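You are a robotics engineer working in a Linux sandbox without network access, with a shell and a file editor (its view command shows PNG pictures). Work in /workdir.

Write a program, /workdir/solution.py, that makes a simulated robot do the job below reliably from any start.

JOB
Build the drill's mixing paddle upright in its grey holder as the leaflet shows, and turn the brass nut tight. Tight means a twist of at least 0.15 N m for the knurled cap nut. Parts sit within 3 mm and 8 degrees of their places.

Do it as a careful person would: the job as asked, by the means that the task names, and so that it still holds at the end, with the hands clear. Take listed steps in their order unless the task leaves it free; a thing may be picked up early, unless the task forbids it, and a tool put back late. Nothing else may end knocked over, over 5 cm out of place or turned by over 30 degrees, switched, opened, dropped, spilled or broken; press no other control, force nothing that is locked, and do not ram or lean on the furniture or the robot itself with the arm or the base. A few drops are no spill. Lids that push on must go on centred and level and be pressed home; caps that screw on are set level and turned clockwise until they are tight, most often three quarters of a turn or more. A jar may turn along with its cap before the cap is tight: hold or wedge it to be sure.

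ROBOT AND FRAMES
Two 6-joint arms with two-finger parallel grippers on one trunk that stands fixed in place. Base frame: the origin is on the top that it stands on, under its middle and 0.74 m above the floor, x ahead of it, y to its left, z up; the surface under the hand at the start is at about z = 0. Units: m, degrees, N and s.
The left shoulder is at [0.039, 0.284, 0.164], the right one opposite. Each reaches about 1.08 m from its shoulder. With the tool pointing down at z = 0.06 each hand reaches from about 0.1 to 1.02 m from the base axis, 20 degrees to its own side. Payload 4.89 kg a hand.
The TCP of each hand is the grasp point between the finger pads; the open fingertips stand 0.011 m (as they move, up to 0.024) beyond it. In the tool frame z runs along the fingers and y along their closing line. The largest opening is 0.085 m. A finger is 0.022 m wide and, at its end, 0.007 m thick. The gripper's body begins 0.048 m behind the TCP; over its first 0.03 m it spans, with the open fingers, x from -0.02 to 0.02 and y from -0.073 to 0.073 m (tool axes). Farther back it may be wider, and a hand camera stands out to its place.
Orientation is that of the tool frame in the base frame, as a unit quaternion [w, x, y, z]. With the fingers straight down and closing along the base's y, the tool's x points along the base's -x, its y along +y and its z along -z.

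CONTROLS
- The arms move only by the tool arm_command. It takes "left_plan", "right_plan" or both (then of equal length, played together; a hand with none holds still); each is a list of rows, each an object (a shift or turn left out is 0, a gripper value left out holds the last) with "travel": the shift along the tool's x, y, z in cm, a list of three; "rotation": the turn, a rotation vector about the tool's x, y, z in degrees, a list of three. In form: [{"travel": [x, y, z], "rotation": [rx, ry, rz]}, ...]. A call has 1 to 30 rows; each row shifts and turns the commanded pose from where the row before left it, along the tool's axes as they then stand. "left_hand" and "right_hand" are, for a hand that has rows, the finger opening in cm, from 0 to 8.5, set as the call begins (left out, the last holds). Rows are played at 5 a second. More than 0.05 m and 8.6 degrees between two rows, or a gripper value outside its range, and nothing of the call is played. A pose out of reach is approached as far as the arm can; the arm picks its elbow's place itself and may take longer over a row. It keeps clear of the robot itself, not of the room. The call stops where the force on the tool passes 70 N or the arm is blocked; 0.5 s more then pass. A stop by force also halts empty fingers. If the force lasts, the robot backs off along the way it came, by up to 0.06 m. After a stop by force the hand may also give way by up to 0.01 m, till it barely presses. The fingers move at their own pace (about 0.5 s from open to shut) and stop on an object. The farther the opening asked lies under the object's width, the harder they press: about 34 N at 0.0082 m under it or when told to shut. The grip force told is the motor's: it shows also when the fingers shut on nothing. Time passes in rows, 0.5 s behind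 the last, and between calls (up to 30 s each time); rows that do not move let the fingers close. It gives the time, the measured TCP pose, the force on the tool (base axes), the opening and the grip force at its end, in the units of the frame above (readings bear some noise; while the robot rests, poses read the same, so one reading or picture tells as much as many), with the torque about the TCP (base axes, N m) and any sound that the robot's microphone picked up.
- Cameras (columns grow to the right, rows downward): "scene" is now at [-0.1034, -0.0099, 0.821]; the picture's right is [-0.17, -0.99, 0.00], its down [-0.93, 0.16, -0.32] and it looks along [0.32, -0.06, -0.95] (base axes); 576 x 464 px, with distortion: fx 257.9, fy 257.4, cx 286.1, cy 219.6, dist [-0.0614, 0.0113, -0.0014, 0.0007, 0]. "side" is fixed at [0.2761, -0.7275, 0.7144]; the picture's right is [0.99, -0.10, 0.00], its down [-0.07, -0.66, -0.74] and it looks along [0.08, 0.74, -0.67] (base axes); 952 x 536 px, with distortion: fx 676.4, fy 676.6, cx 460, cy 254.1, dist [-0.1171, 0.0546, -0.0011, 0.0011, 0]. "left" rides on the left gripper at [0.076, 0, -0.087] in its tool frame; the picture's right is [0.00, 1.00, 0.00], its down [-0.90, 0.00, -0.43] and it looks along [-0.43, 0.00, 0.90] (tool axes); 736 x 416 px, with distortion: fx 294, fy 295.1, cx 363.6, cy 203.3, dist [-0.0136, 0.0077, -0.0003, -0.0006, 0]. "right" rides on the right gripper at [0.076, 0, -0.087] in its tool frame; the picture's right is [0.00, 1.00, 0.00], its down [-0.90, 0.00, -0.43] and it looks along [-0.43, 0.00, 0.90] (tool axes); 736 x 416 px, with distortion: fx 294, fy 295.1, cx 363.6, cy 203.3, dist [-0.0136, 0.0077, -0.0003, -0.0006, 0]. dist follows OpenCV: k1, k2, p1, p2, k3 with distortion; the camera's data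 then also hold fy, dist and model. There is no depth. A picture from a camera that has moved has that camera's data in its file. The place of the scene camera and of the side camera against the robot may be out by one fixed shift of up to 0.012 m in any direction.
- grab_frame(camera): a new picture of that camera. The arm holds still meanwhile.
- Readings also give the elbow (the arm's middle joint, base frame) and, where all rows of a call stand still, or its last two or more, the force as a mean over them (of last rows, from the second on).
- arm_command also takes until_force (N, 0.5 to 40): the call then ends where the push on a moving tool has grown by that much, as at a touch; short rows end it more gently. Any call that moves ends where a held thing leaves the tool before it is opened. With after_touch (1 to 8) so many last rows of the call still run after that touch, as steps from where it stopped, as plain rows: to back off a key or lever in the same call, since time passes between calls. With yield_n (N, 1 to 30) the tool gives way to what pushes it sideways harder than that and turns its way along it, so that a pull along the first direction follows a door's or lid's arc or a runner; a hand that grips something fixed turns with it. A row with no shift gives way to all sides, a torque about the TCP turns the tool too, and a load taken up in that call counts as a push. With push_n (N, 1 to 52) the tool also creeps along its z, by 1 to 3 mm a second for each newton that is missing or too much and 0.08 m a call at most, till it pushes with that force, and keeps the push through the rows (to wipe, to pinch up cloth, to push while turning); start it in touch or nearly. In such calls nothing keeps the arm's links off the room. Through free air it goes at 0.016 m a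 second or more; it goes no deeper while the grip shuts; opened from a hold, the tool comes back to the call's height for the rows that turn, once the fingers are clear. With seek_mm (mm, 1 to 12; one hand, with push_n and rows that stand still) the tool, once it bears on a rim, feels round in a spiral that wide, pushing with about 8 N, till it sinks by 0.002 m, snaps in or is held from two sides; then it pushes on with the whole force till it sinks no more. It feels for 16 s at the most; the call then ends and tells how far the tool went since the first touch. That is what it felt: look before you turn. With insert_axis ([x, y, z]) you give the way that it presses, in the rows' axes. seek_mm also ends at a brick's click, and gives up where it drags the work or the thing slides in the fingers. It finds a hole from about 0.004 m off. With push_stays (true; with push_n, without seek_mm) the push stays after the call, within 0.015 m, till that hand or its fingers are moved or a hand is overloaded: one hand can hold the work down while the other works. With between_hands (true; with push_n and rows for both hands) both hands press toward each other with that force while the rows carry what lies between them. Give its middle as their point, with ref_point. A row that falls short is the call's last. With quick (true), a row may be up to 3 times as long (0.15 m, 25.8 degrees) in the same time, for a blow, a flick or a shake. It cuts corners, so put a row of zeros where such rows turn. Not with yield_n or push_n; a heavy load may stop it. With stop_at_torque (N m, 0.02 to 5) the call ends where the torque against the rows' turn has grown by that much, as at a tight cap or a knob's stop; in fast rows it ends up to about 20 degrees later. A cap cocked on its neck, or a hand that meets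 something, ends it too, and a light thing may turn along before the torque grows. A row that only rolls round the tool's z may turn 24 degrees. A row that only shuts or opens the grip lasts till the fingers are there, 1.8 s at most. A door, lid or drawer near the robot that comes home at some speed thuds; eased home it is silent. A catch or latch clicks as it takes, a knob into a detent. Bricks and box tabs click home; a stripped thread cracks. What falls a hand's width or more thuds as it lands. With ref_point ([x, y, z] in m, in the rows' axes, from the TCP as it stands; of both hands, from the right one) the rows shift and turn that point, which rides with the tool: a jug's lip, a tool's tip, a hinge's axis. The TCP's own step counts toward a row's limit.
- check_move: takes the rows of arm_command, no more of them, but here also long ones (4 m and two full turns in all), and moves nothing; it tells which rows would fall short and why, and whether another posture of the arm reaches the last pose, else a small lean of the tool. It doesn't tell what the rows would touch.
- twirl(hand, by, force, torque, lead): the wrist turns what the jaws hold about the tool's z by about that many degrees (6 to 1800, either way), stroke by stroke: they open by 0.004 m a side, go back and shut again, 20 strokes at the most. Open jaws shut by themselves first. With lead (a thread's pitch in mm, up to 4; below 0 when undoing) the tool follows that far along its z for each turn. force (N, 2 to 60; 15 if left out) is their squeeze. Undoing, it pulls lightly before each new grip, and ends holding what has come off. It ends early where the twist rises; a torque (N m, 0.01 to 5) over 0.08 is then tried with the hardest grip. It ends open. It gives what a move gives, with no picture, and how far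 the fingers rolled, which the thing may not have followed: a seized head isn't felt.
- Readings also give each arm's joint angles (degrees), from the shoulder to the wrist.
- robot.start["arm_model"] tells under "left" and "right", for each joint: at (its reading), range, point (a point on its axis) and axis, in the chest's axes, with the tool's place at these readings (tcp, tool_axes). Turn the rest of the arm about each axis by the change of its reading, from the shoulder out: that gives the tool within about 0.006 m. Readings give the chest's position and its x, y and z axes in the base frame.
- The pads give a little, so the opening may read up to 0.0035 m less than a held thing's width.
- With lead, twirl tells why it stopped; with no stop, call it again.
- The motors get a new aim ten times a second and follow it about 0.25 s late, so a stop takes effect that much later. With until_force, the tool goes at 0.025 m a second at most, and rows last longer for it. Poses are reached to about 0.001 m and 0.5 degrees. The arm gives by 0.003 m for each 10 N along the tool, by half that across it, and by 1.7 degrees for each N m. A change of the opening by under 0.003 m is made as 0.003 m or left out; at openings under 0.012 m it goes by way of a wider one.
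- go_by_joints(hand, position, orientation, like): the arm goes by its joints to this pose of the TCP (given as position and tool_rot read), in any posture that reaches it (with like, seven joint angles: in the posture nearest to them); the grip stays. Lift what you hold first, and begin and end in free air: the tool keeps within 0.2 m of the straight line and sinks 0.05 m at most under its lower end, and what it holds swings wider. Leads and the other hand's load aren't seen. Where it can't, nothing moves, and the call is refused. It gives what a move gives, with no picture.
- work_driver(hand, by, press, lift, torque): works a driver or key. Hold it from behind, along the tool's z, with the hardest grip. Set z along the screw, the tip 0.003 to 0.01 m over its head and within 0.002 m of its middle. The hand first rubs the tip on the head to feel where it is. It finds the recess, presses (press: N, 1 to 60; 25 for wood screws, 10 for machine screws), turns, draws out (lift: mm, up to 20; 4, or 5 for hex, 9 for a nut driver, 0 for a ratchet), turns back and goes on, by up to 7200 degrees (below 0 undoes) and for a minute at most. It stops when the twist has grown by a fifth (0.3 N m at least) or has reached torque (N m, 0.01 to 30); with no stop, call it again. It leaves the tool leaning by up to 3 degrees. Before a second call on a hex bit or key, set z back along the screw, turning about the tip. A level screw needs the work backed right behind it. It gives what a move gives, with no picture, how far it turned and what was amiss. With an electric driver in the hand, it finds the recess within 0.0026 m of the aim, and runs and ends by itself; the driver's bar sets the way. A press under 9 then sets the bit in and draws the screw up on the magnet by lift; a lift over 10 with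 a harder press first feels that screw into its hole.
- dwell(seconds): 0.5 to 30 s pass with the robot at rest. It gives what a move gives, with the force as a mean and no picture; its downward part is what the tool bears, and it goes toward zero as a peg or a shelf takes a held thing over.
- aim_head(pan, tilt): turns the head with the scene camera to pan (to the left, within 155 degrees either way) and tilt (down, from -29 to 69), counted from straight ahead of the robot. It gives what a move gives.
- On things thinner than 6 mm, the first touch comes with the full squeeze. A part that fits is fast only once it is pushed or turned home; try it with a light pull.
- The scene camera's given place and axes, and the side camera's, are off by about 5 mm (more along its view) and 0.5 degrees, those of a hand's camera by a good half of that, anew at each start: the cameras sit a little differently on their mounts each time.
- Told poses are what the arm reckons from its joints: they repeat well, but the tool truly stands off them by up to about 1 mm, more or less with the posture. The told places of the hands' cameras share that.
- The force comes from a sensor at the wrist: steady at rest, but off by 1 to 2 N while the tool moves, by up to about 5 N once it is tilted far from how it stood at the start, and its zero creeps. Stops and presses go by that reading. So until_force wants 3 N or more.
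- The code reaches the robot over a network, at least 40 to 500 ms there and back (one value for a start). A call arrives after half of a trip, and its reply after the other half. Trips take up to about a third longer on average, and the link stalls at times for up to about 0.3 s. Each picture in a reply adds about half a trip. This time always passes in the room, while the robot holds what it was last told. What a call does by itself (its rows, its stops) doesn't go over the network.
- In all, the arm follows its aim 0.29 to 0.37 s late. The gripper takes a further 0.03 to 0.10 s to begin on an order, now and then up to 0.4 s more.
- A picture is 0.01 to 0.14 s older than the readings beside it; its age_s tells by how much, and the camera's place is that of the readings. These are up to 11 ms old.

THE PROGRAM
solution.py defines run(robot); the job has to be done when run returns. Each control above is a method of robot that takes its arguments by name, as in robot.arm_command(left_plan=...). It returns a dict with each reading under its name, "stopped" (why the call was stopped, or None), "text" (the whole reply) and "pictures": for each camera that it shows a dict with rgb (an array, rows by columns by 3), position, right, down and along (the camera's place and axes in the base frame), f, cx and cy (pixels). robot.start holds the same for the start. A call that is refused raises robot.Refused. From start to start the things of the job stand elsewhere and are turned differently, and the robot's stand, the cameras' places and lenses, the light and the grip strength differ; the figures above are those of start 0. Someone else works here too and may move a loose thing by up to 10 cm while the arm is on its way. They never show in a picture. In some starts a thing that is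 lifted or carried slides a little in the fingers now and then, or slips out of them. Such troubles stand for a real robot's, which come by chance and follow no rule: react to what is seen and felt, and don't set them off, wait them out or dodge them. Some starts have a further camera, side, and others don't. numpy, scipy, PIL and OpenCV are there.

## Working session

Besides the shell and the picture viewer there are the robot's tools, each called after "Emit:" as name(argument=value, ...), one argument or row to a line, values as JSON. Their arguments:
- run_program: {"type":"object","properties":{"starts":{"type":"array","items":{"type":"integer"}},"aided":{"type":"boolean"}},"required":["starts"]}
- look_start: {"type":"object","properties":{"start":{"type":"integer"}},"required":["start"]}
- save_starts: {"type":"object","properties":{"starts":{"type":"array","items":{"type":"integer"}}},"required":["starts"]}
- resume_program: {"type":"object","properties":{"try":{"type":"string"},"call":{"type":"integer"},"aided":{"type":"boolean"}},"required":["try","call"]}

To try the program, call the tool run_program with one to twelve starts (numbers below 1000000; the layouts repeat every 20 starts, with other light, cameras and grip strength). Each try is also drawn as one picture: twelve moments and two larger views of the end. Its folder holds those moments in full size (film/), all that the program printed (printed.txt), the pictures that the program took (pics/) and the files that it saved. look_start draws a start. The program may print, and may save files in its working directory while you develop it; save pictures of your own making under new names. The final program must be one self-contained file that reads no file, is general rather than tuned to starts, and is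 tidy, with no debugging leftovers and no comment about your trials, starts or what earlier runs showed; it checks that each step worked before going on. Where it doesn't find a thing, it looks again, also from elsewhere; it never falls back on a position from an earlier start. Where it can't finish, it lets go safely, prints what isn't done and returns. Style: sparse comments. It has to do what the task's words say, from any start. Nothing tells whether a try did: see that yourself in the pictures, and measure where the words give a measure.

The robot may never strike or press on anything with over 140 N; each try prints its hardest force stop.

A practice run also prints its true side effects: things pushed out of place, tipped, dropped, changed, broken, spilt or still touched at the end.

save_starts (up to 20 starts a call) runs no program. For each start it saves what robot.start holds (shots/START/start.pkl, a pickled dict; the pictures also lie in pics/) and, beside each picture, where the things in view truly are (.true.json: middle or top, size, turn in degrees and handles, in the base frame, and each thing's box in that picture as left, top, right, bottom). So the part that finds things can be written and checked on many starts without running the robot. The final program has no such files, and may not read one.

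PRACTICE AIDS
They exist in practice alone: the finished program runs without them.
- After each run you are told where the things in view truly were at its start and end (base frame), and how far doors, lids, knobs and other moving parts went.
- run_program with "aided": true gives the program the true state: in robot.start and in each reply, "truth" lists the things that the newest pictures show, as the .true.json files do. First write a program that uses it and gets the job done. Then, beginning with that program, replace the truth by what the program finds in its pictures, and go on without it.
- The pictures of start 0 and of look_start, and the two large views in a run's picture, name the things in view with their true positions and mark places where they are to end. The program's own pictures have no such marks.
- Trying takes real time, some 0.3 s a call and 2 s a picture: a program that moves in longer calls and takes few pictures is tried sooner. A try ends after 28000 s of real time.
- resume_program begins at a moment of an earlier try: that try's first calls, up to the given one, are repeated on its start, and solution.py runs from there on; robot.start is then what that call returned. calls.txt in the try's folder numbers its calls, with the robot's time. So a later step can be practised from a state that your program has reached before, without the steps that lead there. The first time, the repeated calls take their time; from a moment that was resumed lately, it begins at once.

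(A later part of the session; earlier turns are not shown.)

View /workdir/v/a.png

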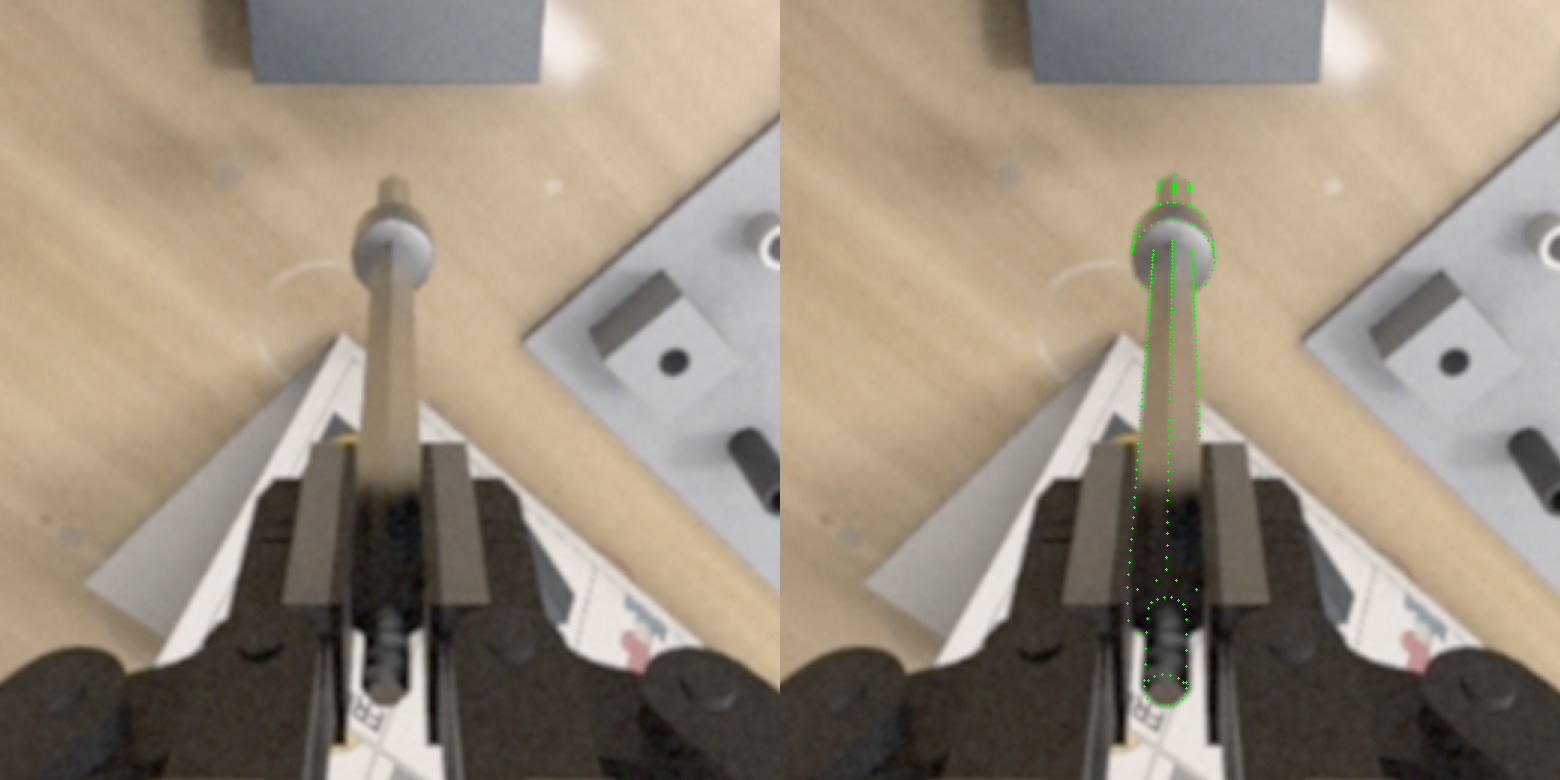

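```bash
cd /workdir && cat mk.sh && wc -l src/*.py && cat src/a_geom.py src/b_arm.py
```

```text
#!/bin/bash
cd /workdir; cat src/a_geom.py src/b_arm.py src/c_fit.py src/d_find.py src/e_job.py "$@" > solution.py; python3 -m py_compile solution.py && wc -l solution.py
  203 src/a_geom.py
  130 src/b_arm.py
  145 src/c_fit.py
  276 src/d_find.py
  415 src/e_job.py
  131 src/t_aided.py
   56 src/t_dev.py
 1356 total
"""Builds the mixing paddle in its holder with the right arm and its hand camera."""
import heapq
from itertools import islice, product

import cv2
import numpy as np
from scipy.spatial import ConvexHull
from scipy.spatial.transform import Rotation

MM = 0.001
UP = np.array([0.0, 0.0, 1.0])


class Failure(Exception):
    pass


# ---------------------------------------------------------------- poses (4 x 4, m, degrees)

def pose(position=(0, 0, 0), turn=(0, 0, 0)):
    out = np.eye(4)
    out[:3, :3] = cv2.Rodrigues(np.radians(np.array(turn, float)))[0]
    out[:3, 3] = position
    return out


def shift(x=0.0, y=0.0, z=0.0):
    return pose((x, y, z))


def spin(degrees):
    return pose(turn=(0, 0, degrees))


def pitch(degrees):
    return pose(turn=(0, degrees, 0))


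DOWN = pitch(180)
inv = np.linalg.inv
norm = np.linalg.norm


def apply(frame, points):
    return points @ frame[:3, :3].T + frame[:3, 3]


def turn_of(frame):
    return Rotation.from_matrix(frame[:3, :3]).as_rotvec(degrees=True)


def yaw_of(frame):
    return np.degrees(np.arctan2(frame[1, 0] - frame[0, 1], frame[0, 0] + frame[1, 1]))


def tilt_of(frame):
    return np.degrees(np.arccos(np.clip(frame[2, 2], -1, 1)))


def wrap(degrees, period=360):
    return (degrees + period / 2) % period - period / 2


def at_height(frame, z):
    return shift(z=z - frame[2, 3]) @ frame


def differ(one, two, distance, angle):
    change = inv(one) @ two
    return norm(change[:3, 3]) > distance or norm(turn_of(change)) > angle


def upright(frame, z):
    return pose((frame[0, 3], frame[1, 3], z), (0, 0, yaw_of(frame)))


# ---------------------------------------------------------------- shapes (given in mm)

def ring(radius, z, sides=32):
    angles = (np.arange(sides) + 0.5) * 2 * np.pi / sides
    return np.stack([radius * np.cos(angles), radius * np.sin(angles), np.full(sides, z)], 1)


def hexagon(across_flats, z):
    return ring(across_flats / np.sqrt(3), z, 6)


def cylinder(radius, low, high, sides=32):
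    return np.vstack([ring(radius, low, sides), ring(radius, high, sides)])


def box(xs, ys, zs):
    return np.array([(x, y, z) for x in xs for y in ys for z in zs], float)


def planes_of(corners):
    return np.unique(ConvexHull(corners).equations.round(7), axis=0)


def spread(a, b, spacing):
    count = max(1, round(norm(b - a) / spacing))
    return a + (b - a) * ((np.arange(count) + 0.5) / count)[:, None]


class Solids:
    """Convex bodies, each given by its planes."""

    def __init__(self, bodies):
        self.bodies = list(bodies)
        self.planes = np.vstack(self.bodies)
        self.starts = np.cumsum([0] + [len(body) for body in self.bodies[:-1]])

    def placed(self, frame):
        back = inv(frame)
        return [body @ back for body in self.bodies]

    def distance(self, points):
        heights = points @ self.planes[:, :3].T + self.planes[:, 3]
        return np.maximum.reduceat(heights, self.starts, 1).min(1)

    def hide(self, points, eye):
        heights = points @ self.planes[:, :3].T + self.planes[:, 3] + 0.15 * MM
        rates = (eye - points) @ self.planes[:, :3].T + 1e-12
        cross = -heights / rates
        enter = np.maximum.reduceat(np.where(rates < 0, cross, 0), self.starts, 1)
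        leave = np.minimum.reduceat(np.where(rates > 0, cross, 1), self.starts, 1)
        return (leave > np.maximum(enter, 0)).any(1)


class Shape:
    """Convex bodies plus the mouths of bores, sampled along every edge that can show in a picture."""

    def __init__(self, bodies, mouths=(), spacing=1.5):
        self.corners = [np.array(body) * MM for body in bodies]
        self.solids = Solids(planes_of(corners) for corners in self.corners)
        edges = []
        for corners in self.corners:
            hull = ConvexHull(corners)
            for face, others in enumerate(hull.neighbors):
                for k, other in enumerate(others):
                    one, two = hull.equations[[face, other], :3]
                    if face < other and one @ two < 0.9999:
                        edges.append((*corners[np.delete(hull.simplices[face], k)], one, two, one @ two < 0.85))
        for mouth, facing in mouths:
            for a, b in zip(mouth * MM, np.roll(mouth, 1, 0) * MM):
                edges.append((a, b, UP * facing, UP * facing, True))
        rows = [(*point, *(b - a) / norm(b - a), *one, *two, sharp)
                for a, b, one, two, sharp in edges for point in spread(a, b, spacing * MM)]
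        self.points, self.tangents, self.one, self.two, sharp = np.split(np.array(rows), [3, 6, 9, 12], 1)
        self.sharp = sharp[:, 0] > 0

    def hulls(self, frame):
        return [apply(frame, corners) for corners in self.corners]

    def edges(self, eye):
        """The edge points and their tangents that an eye, given in the shape's frame, sees."""
        sight = eye - self.points
        one, two = (sight * self.one).sum(1) > 0, (sight * self.two).sum(1) > 0
        seen = np.flatnonzero((one != two) | (one & self.sharp))
        seen = seen[~self.solids.hide(self.points[seen], eye)]
        return self.points[seen], self.tangents[seen]


def around(body, count):
    return [apply(spin(360 * k / count), body) for k in range(count)]


def bore(outline, size, height):
    return [(outline(size, height), 1), (outline(size, 0), -1)]


class Part:
    """The shape's first body is the hub, gripped over bite from its top; seat is its foot's height when built in."""

    def __init__(self, name, shape, height, hub, bite, seat, period=None):
        self.name, self.shape, self.period = name, shape, period
        self.height, self.hub, self.bite, self.seat = height * MM, hub * MM, bite * MM, seat * MM
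        self.radius = norm(np.vstack(shape.corners)[:, :2], axis=1).max()


PROPELLER_BLADE = apply(pose((0, 0, 7), (33, 0, 0)), np.vstack(
    [box((radius,), (-half, half), (-0.9, 0.9)) for radius, half in ((9, 4.8), (19.4, 8.7), (23.1, 3.8))]))
SHAFT = Part('shaft', Shape([np.vstack([hexagon(10, 0), hexagon(10, 200)]), cylinder(11, 52, 68),
                             cylinder(2.5, 200, 213, 16)], spacing=2.5), 213, 10, 54, 5, 60)
GUARD = Part('splash guard', Shape([cylinder(12, 2.5, 22), cylinder(50, 0, 2.5, 96)], bore(ring, 6.15, 22)),
             22, 24, 16, 73)
LONG_SPACER = Part('long spacer', Shape([cylinder(9, 0, 45)], bore(ring, 6.15, 45)), 45, 18, 22, 95)
TURBINE = Part('turbine', Shape([cylinder(10.5, 0, 24), *around(box((9, 27), (-1.2, 1.2), (0, 13)), 6)],
                                bore(hexagon, 10.5, 24)), 24, 21, 9, 140, 60)
SHORT_SPACER = Part('short spacer', Shape([cylinder(9, 0, 20)], bore(ring, 6.15, 20)), 20, 18, 15, 164)
PROPELLER = Part('propeller', Shape([cylinder(10.5, 0, 24), *around(PROPELLER_BLADE, 3)],
                                    bore(hexagon, 10.5, 24)), 24, 21, 9, 184, 120)
NUT = Part('cap nut', Shape([np.vstack([cylinder(12.75, 0, 12.4), ring(7.7, 18)])]), 18, 26, 15, 209)
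PARTS = [SHAFT, GUARD, LONG_SPACER, TURBINE, SHORT_SPACER, PROPELLER, NUT]

HOLDER = Shape([box((-50, 50), (-40, 40), (0, 37))], [(hexagon(10.8, 37), 1)], 2.5)
BOARD_TOP = 8 * MM
STAND = pose((0.055, -0.105, BOARD_TOP), (0, 0, 90))
BOARD = Shape([box((-100, 100), (-140, 140), (0, 8)), box((35, 75), (-125, -85), (8, 40)),
               cylinder(3.5, 8, 20, 16) + (60, -30, 0), cylinder(3.5, 8, 20, 16) + (-5, -30, 0)], spacing=4)
LEAFLET = Shape([np.vstack([box((0, 193), (-210, 210), (0,)), box((135,), (-210, 210), (265,))])], spacing=6)
HOLDER_TOP, SHAFT_TOP = 37 * MM, SHAFT.seat + SHAFT.height

# ---------------------------------------------------------------- the robot

RIGHT_BASE, LEFT_BASE = np.array([0.06, -0.42, 0.164]), np.array([0.06, 0.42, 0.164])
ROBOT = Shape([cylinder(48, 0, 90, 16), box((-110, 75), (-27, 27), (88, 112)),
               np.vstack([ring(22, 110, 8), ring(22, 800, 8) - (160, 0, 0)]),
               cylinder(82, 0, 250, 16) + (60, 420, 0), cylinder(82, 0, 250, 16) + (60, -420, 0)], spacing=100)
FINGERTIP, PALM = 23.5 * MM, 46 * MM
MID_HEADING = 50
TRAVEL_Z, CEILING = 0.30, 0.34


def filled(xs, ys, zs, spacing):
    axes = [np.linspace(*ends, 2 + int((ends[1] - ends[0]) / spacing)) for ends in (xs, ys, zs)]
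    return box(*axes) * MM


def hand_boxes(opening):
    """The gripper and its camera in the tool frame, as (x, y, z) ranges in mm."""
    half = opening / 2 / MM
    finger = [((-11.5, 11.5), (half, half + 8), (8, 23.5)), ((-14, 14), (half, half + 18), (-15, 8)),
              ((-20, 20), (half, min(half + 38, 73)), (-40, -15)), ((-20, 20), (0, 73), (-85, -40))]
    other = [(xs, (-ys[1], -ys[0]), zs) for xs, ys, zs in finger]
    return finger + other + [((-62, 100), (-20, 20), (-120, -75)), ((-40, 40), (-42, 42), (-190, -80))]


def hand_points(opening):
    return np.vstack([filled(*ranges, 6 if ranges[2][0] > -20 else 16) for ranges in hand_boxes(opening)])


def right_arm_links(tool):
    """Balls (centres, radii) along the right arm for a tool pose, or None if the posture is awkward."""
    along = tool[:3, 2]
    wrist = tool[:3, 3] - 0.242 * along
    out = wrist - RIGHT_BASE
    if np.hypot(*out[:2]) < 0.2:
        return None
    swing = np.arctan2(out[1], out[0]) - np.arcsin(0.134 / np.hypot(*out[:2]))
    ahead, side = np.array([np.cos(swing), np.sin(swing), 0]), np.array([-np.sin(swing), np.cos(swing), 0])
    back = np.cross(side, along)
    if norm(back) < 0.4:
        return None
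    back /= norm(back)
    middle = wrist + 0.1 * back
    first = middle - 0.127 * side
    reach, rise = (first - RIGHT_BASE) @ ahead, first[2] - RIGHT_BASE[2]
    bend = np.arccos(np.clip((reach ** 2 + rise ** 2 - 0.425 ** 2 - 0.392 ** 2) / (2 * 0.425 * 0.392), -1, 1))
    roll = np.arctan2(-tool[:3, 1] @ back, tool[:3, 0] @ back)
    if not 15 < np.degrees(bend) < 160 or abs(np.degrees(roll)) > 160:
        return None
    lift = np.arctan2(rise, reach) + np.arctan2(0.392 * np.sin(bend), 0.425 + 0.392 * np.cos(bend))
    elbow = RIGHT_BASE + 0.425 * (np.cos(lift) * ahead + np.sin(lift) * UP)
    links = [(wrist + 0.07 * along, wrist - 0.02 * along, 0.05), (wrist, middle, 0.05), (middle, first, 0.055),
             (first, first, 0.088), (first, elbow, 0.06)]
    balls = np.array([(*centre, radius) for a, b, radius in links for centre in spread(a, b, 0.03)])
    return balls[:, :3], balls[:, 3]


def between(a, b, step, turn):
    """Poses from a to b; the heading never passes the far side, where the wrist's range ends."""
    def split(frame):
        heading = wrap(yaw_of(frame @ DOWN) - MID_HEADING) + MID_HEADING
        return np.array([*frame[:3, 3], heading, *turn_of(spin(-heading) @ frame @ DOWN)])
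    start, change = split(a), split(b) - split(a)
    count = max(1, int(np.ceil(max(norm(change[:3]) / step, (abs(change[3]) + norm(change[4:])) / turn))))
    states = [start + change * (k + 1) / count for k in range(count)]
    return [shift(*state[:3]) @ spin(state[3]) @ pose(turn=state[4:]) @ DOWN for state in states]


class Arm:
    def __init__(self, robot, side):
        self.robot, self.side, self.reply = robot, side, robot.start
        self.aim, self.aim_known = self.tool, False

    def read(self, name):
        return self.reply[f'{self.side}_{name}']

    @property
    def tool(self):
        w, x, y, z = self.read('tool_rot')
        return pose(self.read('position'), Rotation.from_quat([x, y, z, w]).as_rotvec(degrees=True))

    def rows(self, goals, step, turn):
        frames = [self.aim]
        for goal in goals:
            frames += between(frames[-1], goal, step, turn)
        steps = [inv(a) @ b for a, b in zip(frames, frames[1:])]
        return [{'travel': (s[:3, 3] * 100).tolist(), 'rotation': turn_of(s).tolist()} for s in steps]

    def reaches(self, *goals):
        try:
            reply = self.robot.check_move(**{f'{self.side}_plan': self.rows(goals, 0.3, 60)})
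        except self.robot.Refused:
            return False
        return 'every row is in reach' in reply['text']

    def move(self, *goals, step=0.045, turn=8, opening=None, **options):
        """Goes through the goals; tells whether it ran without a stop."""
        rows = self.rows(goals, step, turn)
        if opening is not None:
            options[f'{self.side}_hand'] = opening * 100
        for first in range(0, len(rows), 30):
            self.reply = self.robot.arm_command(**{f'{self.side}_plan': rows[first:first + 30]}, **options)
            if self.reply['stopped']:
                break
        free = not (self.reply['stopped'] or 'push_n' in options)
        arrived = free and self.aim_known and not differ(goals[-1], self.tool, 1.2 * MM, 0.8)
        self.aim, self.aim_known = goals[-1] if arrived else self.tool, free
        return not self.reply['stopped']

    def go(self, *goals, **options):
        if not self.move(*goals, **options) or differ(goals[-1], self.tool, 8 * MM, 4):
            raise Failure(f'the {self.side} arm was held up: {self.reply["stopped"] or "out of reach"}')

    def settle(self, goal):
        self.go(goal)
        for _ in range(2):
            if differ(goal, self.tool, 0.7 * MM, 0.5):
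                self.aim = self.tool
                self.go(goal)

    def fingers(self, opening):
        self.move(self.aim, self.aim, opening=opening)

    def holds(self, part):
        return -3.5 * MM < self.read('opening') - part.hub < 2.5 * MM

    def twirl(self, **options):
        self.reply = self.robot.twirl(hand=self.side, **options)
        self.aim, self.aim_known = self.tool, False
        return self.reply['text']
```

```bash
cd /workdir && cat src/c_fit.py src/t_dev.py
```

```text
# ---------------------------------------------------------------- fitting shapes to pictures

def sample(image, pixels):
    """Bilinear look-up at an array of pixels; zero outside the picture."""
    flat = pixels.reshape(-1, 2).astype(np.float32)
    padded = np.resize(flat, (len(flat) // 1024 + 1, 1024, 2))
    values = cv2.remap(image, padded, None, cv2.INTER_LINEAR).reshape(-1, *image.shape[2:])
    return values[:len(flat)].reshape(*pixels.shape[:-1], *image.shape[2:])


class View:
    """One picture of the hand camera. The mount is the camera's offset from its told place."""

    def __init__(self, picture, tool, opening, mount):
        self.told = np.eye(4)
        self.told[:3] = np.array([picture[key] for key in ('right', 'down', 'along', 'position')]).T
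        self.focal = np.array([picture['f'], picture.get('fy', picture['f'])])
        self.centre = np.array([picture['cx'], picture['cy']])
        self.distortion = picture.get('dist', [0] * 5)
        self.tool, self.mount = tool, mount
        self.rgb = cv2.GaussianBlur(np.asarray(picture['rgb'], np.float32), (0, 0), 0.7)
        self.slopes = [cv2.Sobel(self.rgb, cv2.CV_32F, *order, scale=1 / 8) for order in ((1, 0), (0, 1))]
        self.level = cv2.GaussianBlur(self.rgb.mean(2), (0, 0), 3) + 20
        logs = np.log(self.rgb + 8)
        self.tint = np.dstack([logs[..., 0] - logs[..., 1], logs[..., 2] - logs[..., 1], logs.mean(2)])
        hand = [apply(tool, box(*ranges) * MM) for ranges in hand_boxes(opening)[:8]]
        self.hand, self.clear = [box_planes(corners) for corners in hand], 1 - self.cover(hand)

    @property
    def camera(self):
        return self.told @ self.mount

    def project(self, points):
        local = apply(inv(self.camera), points)
        depth = np.maximum(local[..., 2], 0.01)
        x, y = np.clip(local[..., 0] / depth, -3, 3), np.clip(local[..., 1] / depth, -3, 3)
        k1, k2, p1, p2, k3 = self.distortion
        r = x * x + y * y
        radial = 1 + r * (k1 + r * (k2 + r * k3))
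        return self.centre + self.focal * np.stack([x * radial + 2 * p1 * x * y + p2 * (r + 2 * x * x),
                                                    y * radial + p1 * (r + 2 * y * y) + 2 * p2 * x * y], -1)

    def inside(self, pixels, border=3):
        return ((pixels > border) & (pixels < np.array(self.rgb.shape[1::-1]) - 1 - border)).all(-1)

    def cover(self, bodies):
        mask = np.zeros(self.rgb.shape[:2], np.float32)
        for corners in bodies:
            cv2.fillConvexPoly(mask, cv2.convexHull(self.project(corners).round().astype(np.int32)), 1)
        return mask

    def outline(self, shape, frame, screens=()):
        """Visible edge points of a placed shape: places, pixels and the edges' normals in the picture."""
        eye = self.camera[:3, 3]
        points, tangents = shape.edges(apply(inv(frame), eye))
        points, tangents = apply(frame, points), tangents @ frame[:3, :3].T
        pixels = self.project(points)
        along = self.project(points + tangents * MM) - pixels
        length = norm(along, axis=1)
        scale = self.focal[0] * MM / norm(points - eye, axis=1)
        keep = self.inside(pixels) & (length > 0.15 * scale)
        keep[keep] = ~Solids([*self.hand, *screens]).hide(points[keep], eye)
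        return points[keep], pixels[keep], (along[keep] / length[keep, None])[:, ::-1] * (1, -1)

    def contrast(self, pixels, normals):
        across = sum(sample(self.slopes[k], pixels) * normals[..., k, None] for k in range(2))
        lengthwise = sum(sample(self.slopes[k], pixels) * normals[..., 1 - k, None] * (1 - 2 * k) for k in range(2))
        return np.maximum(norm(across, axis=-1) - 0.7 * norm(lengthwise, axis=-1), 0)

    def nearest_edges(self, pixels, normals, reach):
        """For each point the offset along its normal to the best edge, and that edge's weight."""
        offsets = np.arange(-reach - 0.5, reach + 0.51, 0.5)
        profile = self.contrast(pixels[:, None] + offsets[:, None] * normals[:, None], normals[:, None])
        profile /= sample(self.level, pixels)[:, None]
        before, here, after = profile[:, :-2], profile[:, 1:-1], profile[:, 2:]
        weight = np.where((here >= before) & (here > after), here ** 2 / (here ** 2 + EDGE_LEVEL ** 2), 0)
        best = (weight * np.exp(-(offsets[1:-1] / reach) ** 2)).argmax(1)
        before, here, after, weight = (a[np.arange(len(best)), best] for a in (before, here, after, weight))
        return offsets[best + 1] + 0.25 * (before - after) / np.minimum(before - 2 * here + after, -1e-9), weight


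def box_planes(corners):
    sides = corners[[4, 2, 1]] - corners[0]
    sides /= norm(sides, axis=1)[:, None]
    return np.vstack([np.c_[sides, -sides @ corners[7]], np.c_[-sides, sides @ corners[0]]])


EDGE_LEVEL = 0.04
ON_TABLE = (20, 20, 0.02, 0.02, 0.02, 10)
LOOSE = (10, 10, 10, 15, 15, 15)


class Fit:
    """A shape whose pose is being fitted; slack gives the mm and degrees it may move about the pivot's axes."""

    def __init__(self, shape, frame, slack, pivot=None, screens=()):
        self.shape, self.screens = shape, screens
        self.pivot = frame if pivot is None else pivot
        self.local = inv(self.pivot) @ frame
        self.slack = np.array(slack) * np.repeat([MM, np.pi / 180], 3)
        self.change = np.zeros(6)
        self.support = 0.0

    @property
    def frame(self):
        return self.pivot @ pose(self.change[:3], np.degrees(self.change[3:])) @ self.local


def refine(fits, views, reaches=(4, 3, 2, 2, 1.5, 1.5), mount=None):
    """Pulls the shapes' edges onto those in the views; a mount that is given is fitted along, in place."""
    for reach in reaches:
        unknown = 6 * len(fits) + 6
        slopes, gaps, weights = [np.zeros((0, unknown))], [[]], [[]]
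        for k, fit in enumerate(fits):
            agree = []
            for view in views:
                points, pixels, normals = view.outline(fit.shape, fit.frame, fit.screens)
                if not len(points):
                    continue
                gap, weight = view.nearest_edges(pixels, normals, reach)
                seen = apply(inv(view.camera), points)
                push = normals * view.focal / seen[:, 2:]
                push = np.c_[push, -(push * seen[:, :2]).sum(1) / seen[:, 2]]
                own = push @ (inv(view.camera) @ fit.pivot)[:3, :3]
                slope = np.zeros((len(points), unknown))
                slope[:, 6 * k:6 * k + 6] = np.c_[own, np.cross(apply(inv(fit.pivot), points) - fit.change[:3], own)]
                if mount is not None:
                    slope[:, -6:] = -np.c_[push, np.cross(seen, push)]
                slopes.append(slope), gaps.append(gap), weights.append(weight)
                agree.extend(weight * np.exp(-gap ** 2))
            fit.support = np.sum(agree) / (len(agree) + 10)
        slopes, gaps, weights = np.vstack(slopes), np.concatenate(gaps), np.concatenate(weights)
        offset = np.zeros(6) if mount is None else np.r_[mount[:3, 3], np.radians(turn_of(mount))]
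        state = np.concatenate([fit.change for fit in fits] + [offset])
        stiffness = np.concatenate([fit.slack for fit in fits] + [[4 * MM] * 3 + [0.01] * 3]) ** -2.0
        step = np.zeros(unknown)
        for width in np.geomspace(reach, reach / 3.5, 4):
            trusted = slopes.T * weights / (1 + ((gaps - slopes @ step) / width) ** 2) ** 2
            step = np.linalg.solve(trusted @ slopes + np.diag(stiffness), trusted @ gaps - stiffness * state)
        for k, fit in enumerate(fits):
            fit.change = fit.change + step[6 * k:6 * k + 6]
        if mount is not None:
            mount[:] = mount @ pose(step[-6:-3], np.degrees(step[-3:]))
    return fits[0]



# ---- dev harness
import pickle, builtins, time, traceback
np.set_printoptions(suppress=True, precision=1, linewidth=220)
LOG = open('log.txt', 'w'); TRUTH = {}; LOOKS = []; JOB = []
TRUE = {'shaft': 'paddle shaft', 'splash guard': 'splash guard', 'long spacer': 'long spacer', 'turbine': 'six-blade turbine', 'short spacer': 'short spacer', 'propeller': 'three-blade propeller', 'cap nut': 'knurled cap nut'}
def log(*a): builtins.print(*a, file=LOG, flush=True)
def print(*a): log('PRINT', *a); builtins.print(*a)
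def fr(f): return '%s tilt %.1f yaw %.1f' % (f[:3, 3] * 1000, tilt_of(f), yaw_of(f))
def tr(part):
    t = TRUTH.get(TRUE[part.name])
    return 'true c %s yaw %s tilt %s' % (np.array(t['centre']) * 1000, t['yaw'], t['tilt']) if t else ''
def pf(part, f): return 'c %s yaw %.1f tilt %.1f' % (apply(f, UP * part.height / 2) * 1000, yaw_of(f), tilt_of(f))
class Spy:
    def __init__(s, robot): s.r = robot; s.start = robot.start; s.Refused = robot.Refused; s.n = 0
    def __getattr__(s, name):
        def call(**kw):
            s.n += 1; r = getattr(s.r, name)(**kw)
            for t in r.get('truth') or []: TRUTH[t['name']] = t
            extra = [l for l in r['text'].split('\n') if not l.startswith(('t:', 'left', 'right', 'chest', 'head', 'truth'))]
            if name == 'check_move':
                if 'every row is in reach' not in r['text']: log('   #%d check' % s.n, r['text'][:260].replace('\n', ' '))
            elif name == 'grab_frame':
                a = JOB[0].arm; LOOKS.append(dict(tag=traceback.extract_stack()[-3].name, truth=r.get('truth'), tool=a.tool, opening=a.read('opening'), mount=JOB[0].mount.copy(), call=s.n)); pickle.dump(LOOKS, open('log.pkl', 'wb'))
                log('   #%d look %d' % (s.n, len(LOOKS) - 1))
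            else:
                w, x, y, z = r['right_tool_rot']; f = pose(r['right_position'], Rotation.from_quat([x, y, z, w]).as_rotvec(degrees=True))
                log('   #%d t%.0f' % (s.n, r['t']), name if name != 'arm_command' else '', {k: v for k, v in kw.items() if 'plan' not in k and k != 'insert_axis'} or '', fr(f @ DOWN), 'F', r['right_wrist_force'], 'M', r['right_moment'], 'op', r['right_opening'], ' '.join(extra)[:200])
            return r
        return call
def spy(cls, name, after):
    old = getattr(cls, name)
    def new(s, *a, **k):
        try: out = old(s, *a, **k)
        except Failure as e: log(name, 'FAILED', e); raise
        log(name, after(s, out, *a, **k)); return out
    setattr(cls, name, new)
spy(Scene, 'track', lambda s, o, p, v: '%s %s %s | %s' % (p.name, o, pf(p, s.where[p]), tr(p)))
spy(Scene, 'search', lambda s, o, p, v, fallen=False: '%s %s %s %s | %s' % (p.name, 'fallen' * fallen, o, pf(p, s.where[p]) if p in s.where else '', tr(p)))
spy(Scene, 'track_holder', lambda s, o, *a: '%s %s | %s' % (o, fr(s.holder), TRUTH.get('paddle holder', {}).get('centre')))
spy(Scene, 'fit_built', lambda s, o, p, f, v: '%s %s | %s' % (p.name, o is not None and pf(p, o), tr(p)))
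spy(Job, 'check_grip', lambda s, o, p, v: '%s | %s' % (pf(p, s.arm.tool @ s.in_hand), tr(p)))
spy(Job, 'plan_pick', lambda s, o, p: '== %s lean %.0f z %.1f' % (p.name, tilt_of(o[0] @ DOWN), o[0][2, 3] * 1000))
spy(Job, 'inspect', lambda s, o: '%.1f | %s' % (o, [(k, t['yaw']) for k, t in TRUTH.items() if k in ('paddle holder', 'paddle shaft', 'six-blade turbine', 'three-blade propeller', 'knurled cap nut')]))
_fit_held = fit_held
def fit_held(part, frame, view):
    f = _fit_held(part, frame, view); d = inv(frame) @ f.frame
    log('  held support %.2f %s shift %s turn %s' % (f.support, 'slid' if f.slack[0] > 0.002 else 'steady', ((apply(f.frame, UP * part.height) - apply(frame, UP * part.height)) @ view.tool[:3, :3]) * 1000, turn_of(d))); return f
_init = Job.__init__
def init(s, robot): _init(s, robot); JOB.append(s)
Job.__init__ = init
_run = run
def run(robot):
    try: _run(Spy(robot))
    except Exception: print(traceback.format_exc())
```

```bash
cd /workdir && cat src/d_find.py
```

```text
# ---------------------------------------------------------------- finding things

CELL = 2 * MM
GROUND = np.stack(np.meshgrid(np.arange(-0.05, 0.52, CELL), np.arange(-0.5, 0.5, CELL), indexing='ij'), -1)
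COARSE_TO_FINE = (8, 6, 4, 3, 2, 1.5, 1.5)
CONVINCING = 0.4


def ramp(values, zero, one):
    return np.clip((values - zero) / (one - zero), 0, 1).astype(np.float32)


def usual_tint(views, points):
    pixels = [view.project(points) for view in views]
    return np.median(np.vstack([sample(view.tint, at)[sample(view.clear, at) > 0.99]
                                for view, at in zip(views, pixels)]), 0)


def likeness(part, view, white):
    """How well each pixel has the part's colour; white is the tint of the grey board."""
    red, blue, light = np.moveaxis(view.tint - white, 2, 0)
    if part in (GUARD, NUT):
        return ramp(blue, -0.45, -0.6) * ramp(red, 0.5, 0.4)
    if part is PROPELLER:
        return ramp(red, 0.3, 0.45) * ramp(blue, -0.5, -0.3)
    if part is TURBINE:
        return ramp(blue - red, 0.15, 0.35)
    if part is LONG_SPACER:
        return ramp(np.hypot(red, blue), 0.4, 0.25) * ramp(light, -0.55, -0.9)
    return ramp(np.hypot(red, blue), 0.3, 0.2) * ramp(light, -1.2, -0.8)


def highlights(view):
    disc = cv2.getStructuringElement(cv2.MORPH_ELLIPSE, (13, 13))
    return ramp(cv2.morphologyEx(view.tint[..., 2], cv2.MORPH_TOPHAT, disc), 0.06, 0.3)


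def overhead(views, images, z, hidden=()):
    """The mean of the views' images on the level z, as a map over GROUND."""
    points = np.dstack([GROUND, np.full(GROUND.shape[:2], z)])
    total, count = 0, 0
    for view, image in zip(views, images):
        pixels, clear = view.project(points), view.clear * (1 - view.cover(hidden))
        total, count = total + sample(image * clear, pixels), count + sample(clear, pixels)
    return (total / (count + 0.5)).astype(np.float32)


def blobs(image, inner, outer):
    band = outer & ~inner
    return cv2.filter2D(image, -1, inner / inner.sum() - band / band.sum(), borderType=cv2.BORDER_CONSTANT)


def peaks(scores, count, apart):
    scores = scores.copy()
    for _ in range(count):
        cell = np.unravel_index(scores.argmax(), scores.shape)
        yield cell
        scores[norm(GROUND - GROUND[cell], axis=2) < apart] = -np.inf


def rectangles(image, inner, outer, yaws, count):
    """Poses at which a map is full in the inner rectangle and empty round it; both are (xs, ys) in mm."""
    half = int(norm(np.abs(outer).max(1)) * MM / CELL)
    span = np.arange(-half, half + 1) * CELL / MM
    cells = box(span, span, (0,)).reshape(len(span), -1, 3)
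    scores = []
    for yaw in yaws:
        local = apply(spin(-yaw), cells)[..., :2]
        masks = [((local > np.min(sides, 1)) & (local < np.max(sides, 1))).all(2) for sides in (inner, outer)]
        scores.append(blobs(image, *masks))
    return [shift(*GROUND[cell]) @ spin(yaws[np.argmax([score[cell] for score in scores])])
            for cell in peaks(np.max(scores, 0), count, 0.04)]


def sweep(shape, frames, views, reach=10):
    """Slides each pose about by up to reach mm; gives them back at their best places, the best first."""
    shifts, scored = filled((-reach, reach), (-reach, reach), (0, 0), 1.5)[::2], []
    for frame in frames:
        hits, count = np.zeros(len(shifts)), 20
        for view in views:
            points, _, normals = view.outline(shape, frame)
            every = slice(None, None, len(points) // 60 + 1)
            pixels = view.project(points[every] + shifts[:, None])
            contrast = (view.contrast(pixels, normals[every]) / (sample(view.level, pixels) + 1)) ** 2
            hits, count = hits + (contrast / (contrast + EDGE_LEVEL ** 2)).sum(1), count + pixels.shape[1]
        scored.append((hits.max() / count, shift(*shifts[hits.argmax()]) @ frame))
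    return [frame for _, frame in sorted(scored, key=lambda entry: -entry[0])]


def best_fit(shape, frames, views, slack, reaches=COARSE_TO_FINE, **options):
    fits = [refine([Fit(shape, frame, slack, **options)], views, reaches) for frame in frames]
    return max(fits, key=lambda fit: fit.support)


def centred(tool, frame):
    """The part's pose as the closing pads leave it: its axis in the plane midway between them."""
    held = inv(tool) @ frame
    lean = np.cross(held[:3, 2], held[:3, 2] * (1, 0, 1))
    held[:3, :3] = pose(turn=np.degrees(lean))[:3, :3] @ held[:3, :3]
    held[1, 3] = 0
    return tool @ held


def fit_held(part, frame, view):
    """Between the pads a part can slide, pitch and twist, but not move along their closing line."""
    pivot = frame @ spin(yaw_of(inv(frame) @ view.tool @ DOWN)) @ shift(z=part.height - part.bite / 2)
    twists, play = (range(0, part.period, 12), 15) if part in (TURBINE, PROPELLER) else ([0], 0.1)
    twisted = [frame @ spin(twist) for twist in twists]
    slipped = [start @ shift(z=slip) for start in twisted for slip in np.arange(0, -0.8 * part.bite, -0.004)]
    steady = best_fit(part.shape, twisted, [view], (0.5, 0.4, 0.5, 0.2, 0.7, play), (4, 3, 2, 1.5), pivot=pivot)
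    slid = best_fit(part.shape, slipped, [view], (3, 0.4, 3, 0.2, 5, play), pivot=pivot)
    return steady if steady.support > 0.93 * slid.support else slid


class Scene:
    """Where everything was last seen."""

    def __init__(self, views, mount):
        self.where, self.built = {}, []
        self.table = usual_tint(views, filled((0, 330), (-450, 450), (0, 0), 10))
        low = self.off_colour(views, BOARD_TOP / 2)
        [frame] = rectangles(low, ((-100, 100), (-140, 140)), ((-115, 115), (-155, 155)), range(0, 180, 3), 1)
        board = best_fit(BOARD, [frame, frame @ spin(180)], views, ON_TABLE)
        frames = rectangles(low, ((0, 30), (-210, 210)), ((-20, 30), (-260, 260)), range(-45, 46, 2), 1)
        leaflet = best_fit(LEAFLET, frames, views, ON_TABLE)
        holder = self.search_holder(views)
        refine([board, holder], views, COARSE_TO_FINE, mount)
        if board.support < 0.3 or leaflet.support < 0.2 or holder.support < 0.5:
            raise Failure('the board, the leaflet or the holder was not found')
        self.board, self.leaflet, self.holder = board.frame, leaflet.frame, holder.frame
        self.white = usual_tint(views, apply(self.board, filled((-90, 90), (-130, 130), (8, 8), 10)))
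        self.where[SHAFT] = self.board @ STAND
        for part in (GUARD, TURBINE, PROPELLER, NUT, LONG_SPACER, SHORT_SPACER):
            self.search(part, views)

    def off_colour(self, views, z):
        return overhead(views, [ramp(norm(view.tint[..., :2] - self.table[:2], axis=2), 0.12, 0.25)
                                for view in views], z)

    def things(self, *but):
        fixed = [(ROBOT, np.eye(4)), (LEAFLET, self.leaflet), (HOLDER, self.holder)]
        return fixed + [(part.shape, frame) for part, frame in self.where.items() if part not in but]

    def bodies(self, *but):
        """Everything that stands up from the table and the board."""
        placed = [body for shape, frame in self.things(*but) for body in shape.solids.placed(frame)]
        return placed + BOARD.solids.placed(self.board)[1:]

    def floor(self):
        return [np.array([[0.0, 0, 1, 0]]), BOARD.solids.placed(self.board)[0]]

    def off_board(self, points):
        return (abs(apply(inv(self.board), points)[..., :2]) - (0.1, 0.14)).max(-1)

    # the holder and what is built in it

    def stack(self):
        bodies = [hull / MM for part in self.built if part.period is None or part is SHAFT
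                  for hull in part.shape.hulls(shift(z=part.seat))]
        return Shape([HOLDER.corners[0] / MM, *bodies], spacing=2.5) if bodies else HOLDER

    def search_holder(self, views):
        frames = rectangles(self.off_colour(views, 0.025), ((-50, 50), (-40, 40)), ((-70, 70), (-60, 60)),
                            range(0, 180, 5), 3)
        if GUARD in self.built:
            frames = sweep(self.stack(), [frame @ spin(yaw) for frame in frames for yaw in range(0, 180, 10)], views)
        return best_fit(self.stack(), frames[:3], views, ON_TABLE)

    def move_holder(self, frame):
        for part in self.built:
            self.where[part] = frame @ inv(self.holder) @ self.where[part]
        self.holder = frame

    def track_holder(self, views, screens=()):
        blades = [body for part in self.built if part in (TURBINE, PROPELLER)
                  for body in part.shape.solids.placed(self.where[part])]
        slack = (5, 5, 0.02, 0.02, 0.02, 0.2 if GUARD in self.built else 2)
        fit = best_fit(self.stack(), [self.holder], views, slack, screens=[*screens, *blades])
        if fit.support > 0.3:
            self.move_holder(fit.frame)
        return fit.support > 0.3

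    def read_label(self, views):
        """Turns the holder's frame so that its lettered face is at -y; tells whether a long face was seen well."""
        sights = []
        for turn, view in product((0, 180), views):
            face = self.holder @ spin(turn) @ shift(y=-0.04, z=0.018)
            pixels = view.project(apply(face, box(range(-30, 31, 2), (0,), (-9, 0, 9)) * MM)).reshape(-1, 3, 2)
            eye = apply(inv(face), view.camera[:3, 3])
            below, middle, above = sample(view.tint[..., 2], pixels).mean(0)
            lettered = middle - (below + above) / 2 > 0.09
            sights.append((-eye[1] / (eye @ eye) * sample(view.clear, pixels).min(), turn + 180 * (not lettered)))
        quality, turn = max(sights)
        if quality > 0.5:
            self.holder = self.holder @ spin(turn)
        return quality > 0.5

    def fit_built(self, part, frame, views):
        fit = best_fit(part.shape, [frame @ spin(twist) for twist in ((0, -10, 10) if part.period else (0,))], views,
                       (0.5, 0.5, 4, 0.3, 0.3, 10), (6, 4, 3, 2, 1.5), screens=self.bodies(part))
        return fit.frame if fit.support > 0.36 else None

    # loose parts

    def merit(self, part, fit, views):
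        """Edge support, less where the shape does not have the part's colour."""
        if part is SHAFT:
            return fit.support
        covers = [view.cover(part.shape.hulls(fit.frame)) * view.clear for view in views]
        coloured = sum((cover * likeness(part, view, self.white)).sum() for cover, view in zip(covers, views))
        return fit.support * min(1, 2 * coloured / (sum(map(np.sum, covers)) + 1))

    def rested(self, part, frame):
        corners = np.vstack(part.shape.hulls(frame))
        return shift(z=((self.off_board(corners) < 0) * BOARD_TOP - corners[:, 2]).max()) @ frame

    def levels(self, frame):
        off = self.off_board(frame[:3, 3])
        return [0] * int(off > -0.01) + [BOARD_TOP] * int(off < 0.01)

    def settled(self, part, frames, views):
        """A free fit, or an upright one where the part can stand so and that explains the pictures about as well."""
        screens = self.bodies(part)[len(ROBOT.corners):-2]
        free = best_fit(part.shape, frames, views, LOOSE, (6, 4, 3, 2, 1.5, 1.5), screens=screens)
        fits = [(free.support, free)]
        for z in self.levels(free.frame) * int(tilt_of(free.frame) < 25):
            starts = [upright(frame @ shift(z=part.height), z) for frame in (free.frame, frames[0])]
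            fit = best_fit(part.shape, starts, views, ON_TABLE, (6, 4, 3, 2, 1.5), screens=screens)
            off = self.off_board(fit.frame[:3, 3])
            if off < 2 * MM if z else off > part.hub / 2 - 2 * MM:
                fits.append((fit.support * (1.08 if -2 * MM < off < part.radius else 1.35), fit))
        return max(fits, key=lambda entry: entry[0])[1]

    def track(self, part, views):
        """Looks for the part where it was; tells whether it is still there."""
        if part is SHAFT and tilt_of(self.where[part]) < 5:
            fit = best_fit(part.shape, [self.where[part]], views, (0.5, 0.5, 0.1, 0.5, 0.5, 0.1),
                           screens=self.bodies(part))
        else:
            fit = self.settled(part, [self.where[part]], views)
        found = self.merit(part, fit, views) > (0.3 if part is SHAFT else CONVINCING)
        if found:
            self.where[part] = fit.frame
        return found

    def spots(self, part, views):
        images = [likeness(part, view, self.white) for view in views]
        if part is SHORT_SPACER:
            images = [image * highlights(view) for image, view in zip(images, views)]
        hidden = [hull for shape, frame in self.things(part) for hull in shape.hulls(frame)]
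        votes = overhead(views, images, 0.02, hidden + BOARD.hulls(self.board)[1:2])
        span = np.arange(-32, 33) * CELL
        distance = np.hypot(span, span[:, None])
        scores = blobs(votes, distance < 0.9 * part.radius, distance < part.radius + 0.014)
        return [shift(*GROUND[cell]) for cell in peaks(scores, 6, 0.02) if scores[cell] > 0.03]

    def search(self, part, views, fallen=False):
        """Looks for the part everywhere, upright or fallen over; tells whether it was found."""
        best = (CONVINCING, None)
        for spot in self.spots(part, views)[:3 if fallen else 6]:
            twists = range(0, part.period or 1, 20 if fallen else 10)
            if fallen:
                frames = [self.rested(part, spot @ spin(yaw) @ pitch(tilt) @ spin(twist) @ shift(z=-part.height / 2))
                          for yaw, tilt, twist in product(range(0, 360, 20), range(30, 181, 30), twists)]
            else:
                frames = [spot @ shift(z=z) @ spin(twist) for z, twist in product(self.levels(spot), twists)]
            nearest = sorted(views, key=lambda view: -sample(view.clear, view.project(spot[None, :3, 3]))[0]
                             / norm(view.camera[:3, 3] - spot[:3, 3]))[:3 if fallen else 6]
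            fit = self.settled(part, sweep(part.shape, frames, nearest)[:6 if fallen else 2], views)
            best = max(best, (self.merit(part, fit, views), fit), key=lambda entry: entry[0])
            if best[0] > 0.55:
                break
        if best[1]:
            self.where[part] = best[1].frame
        return best[1] is not None
```

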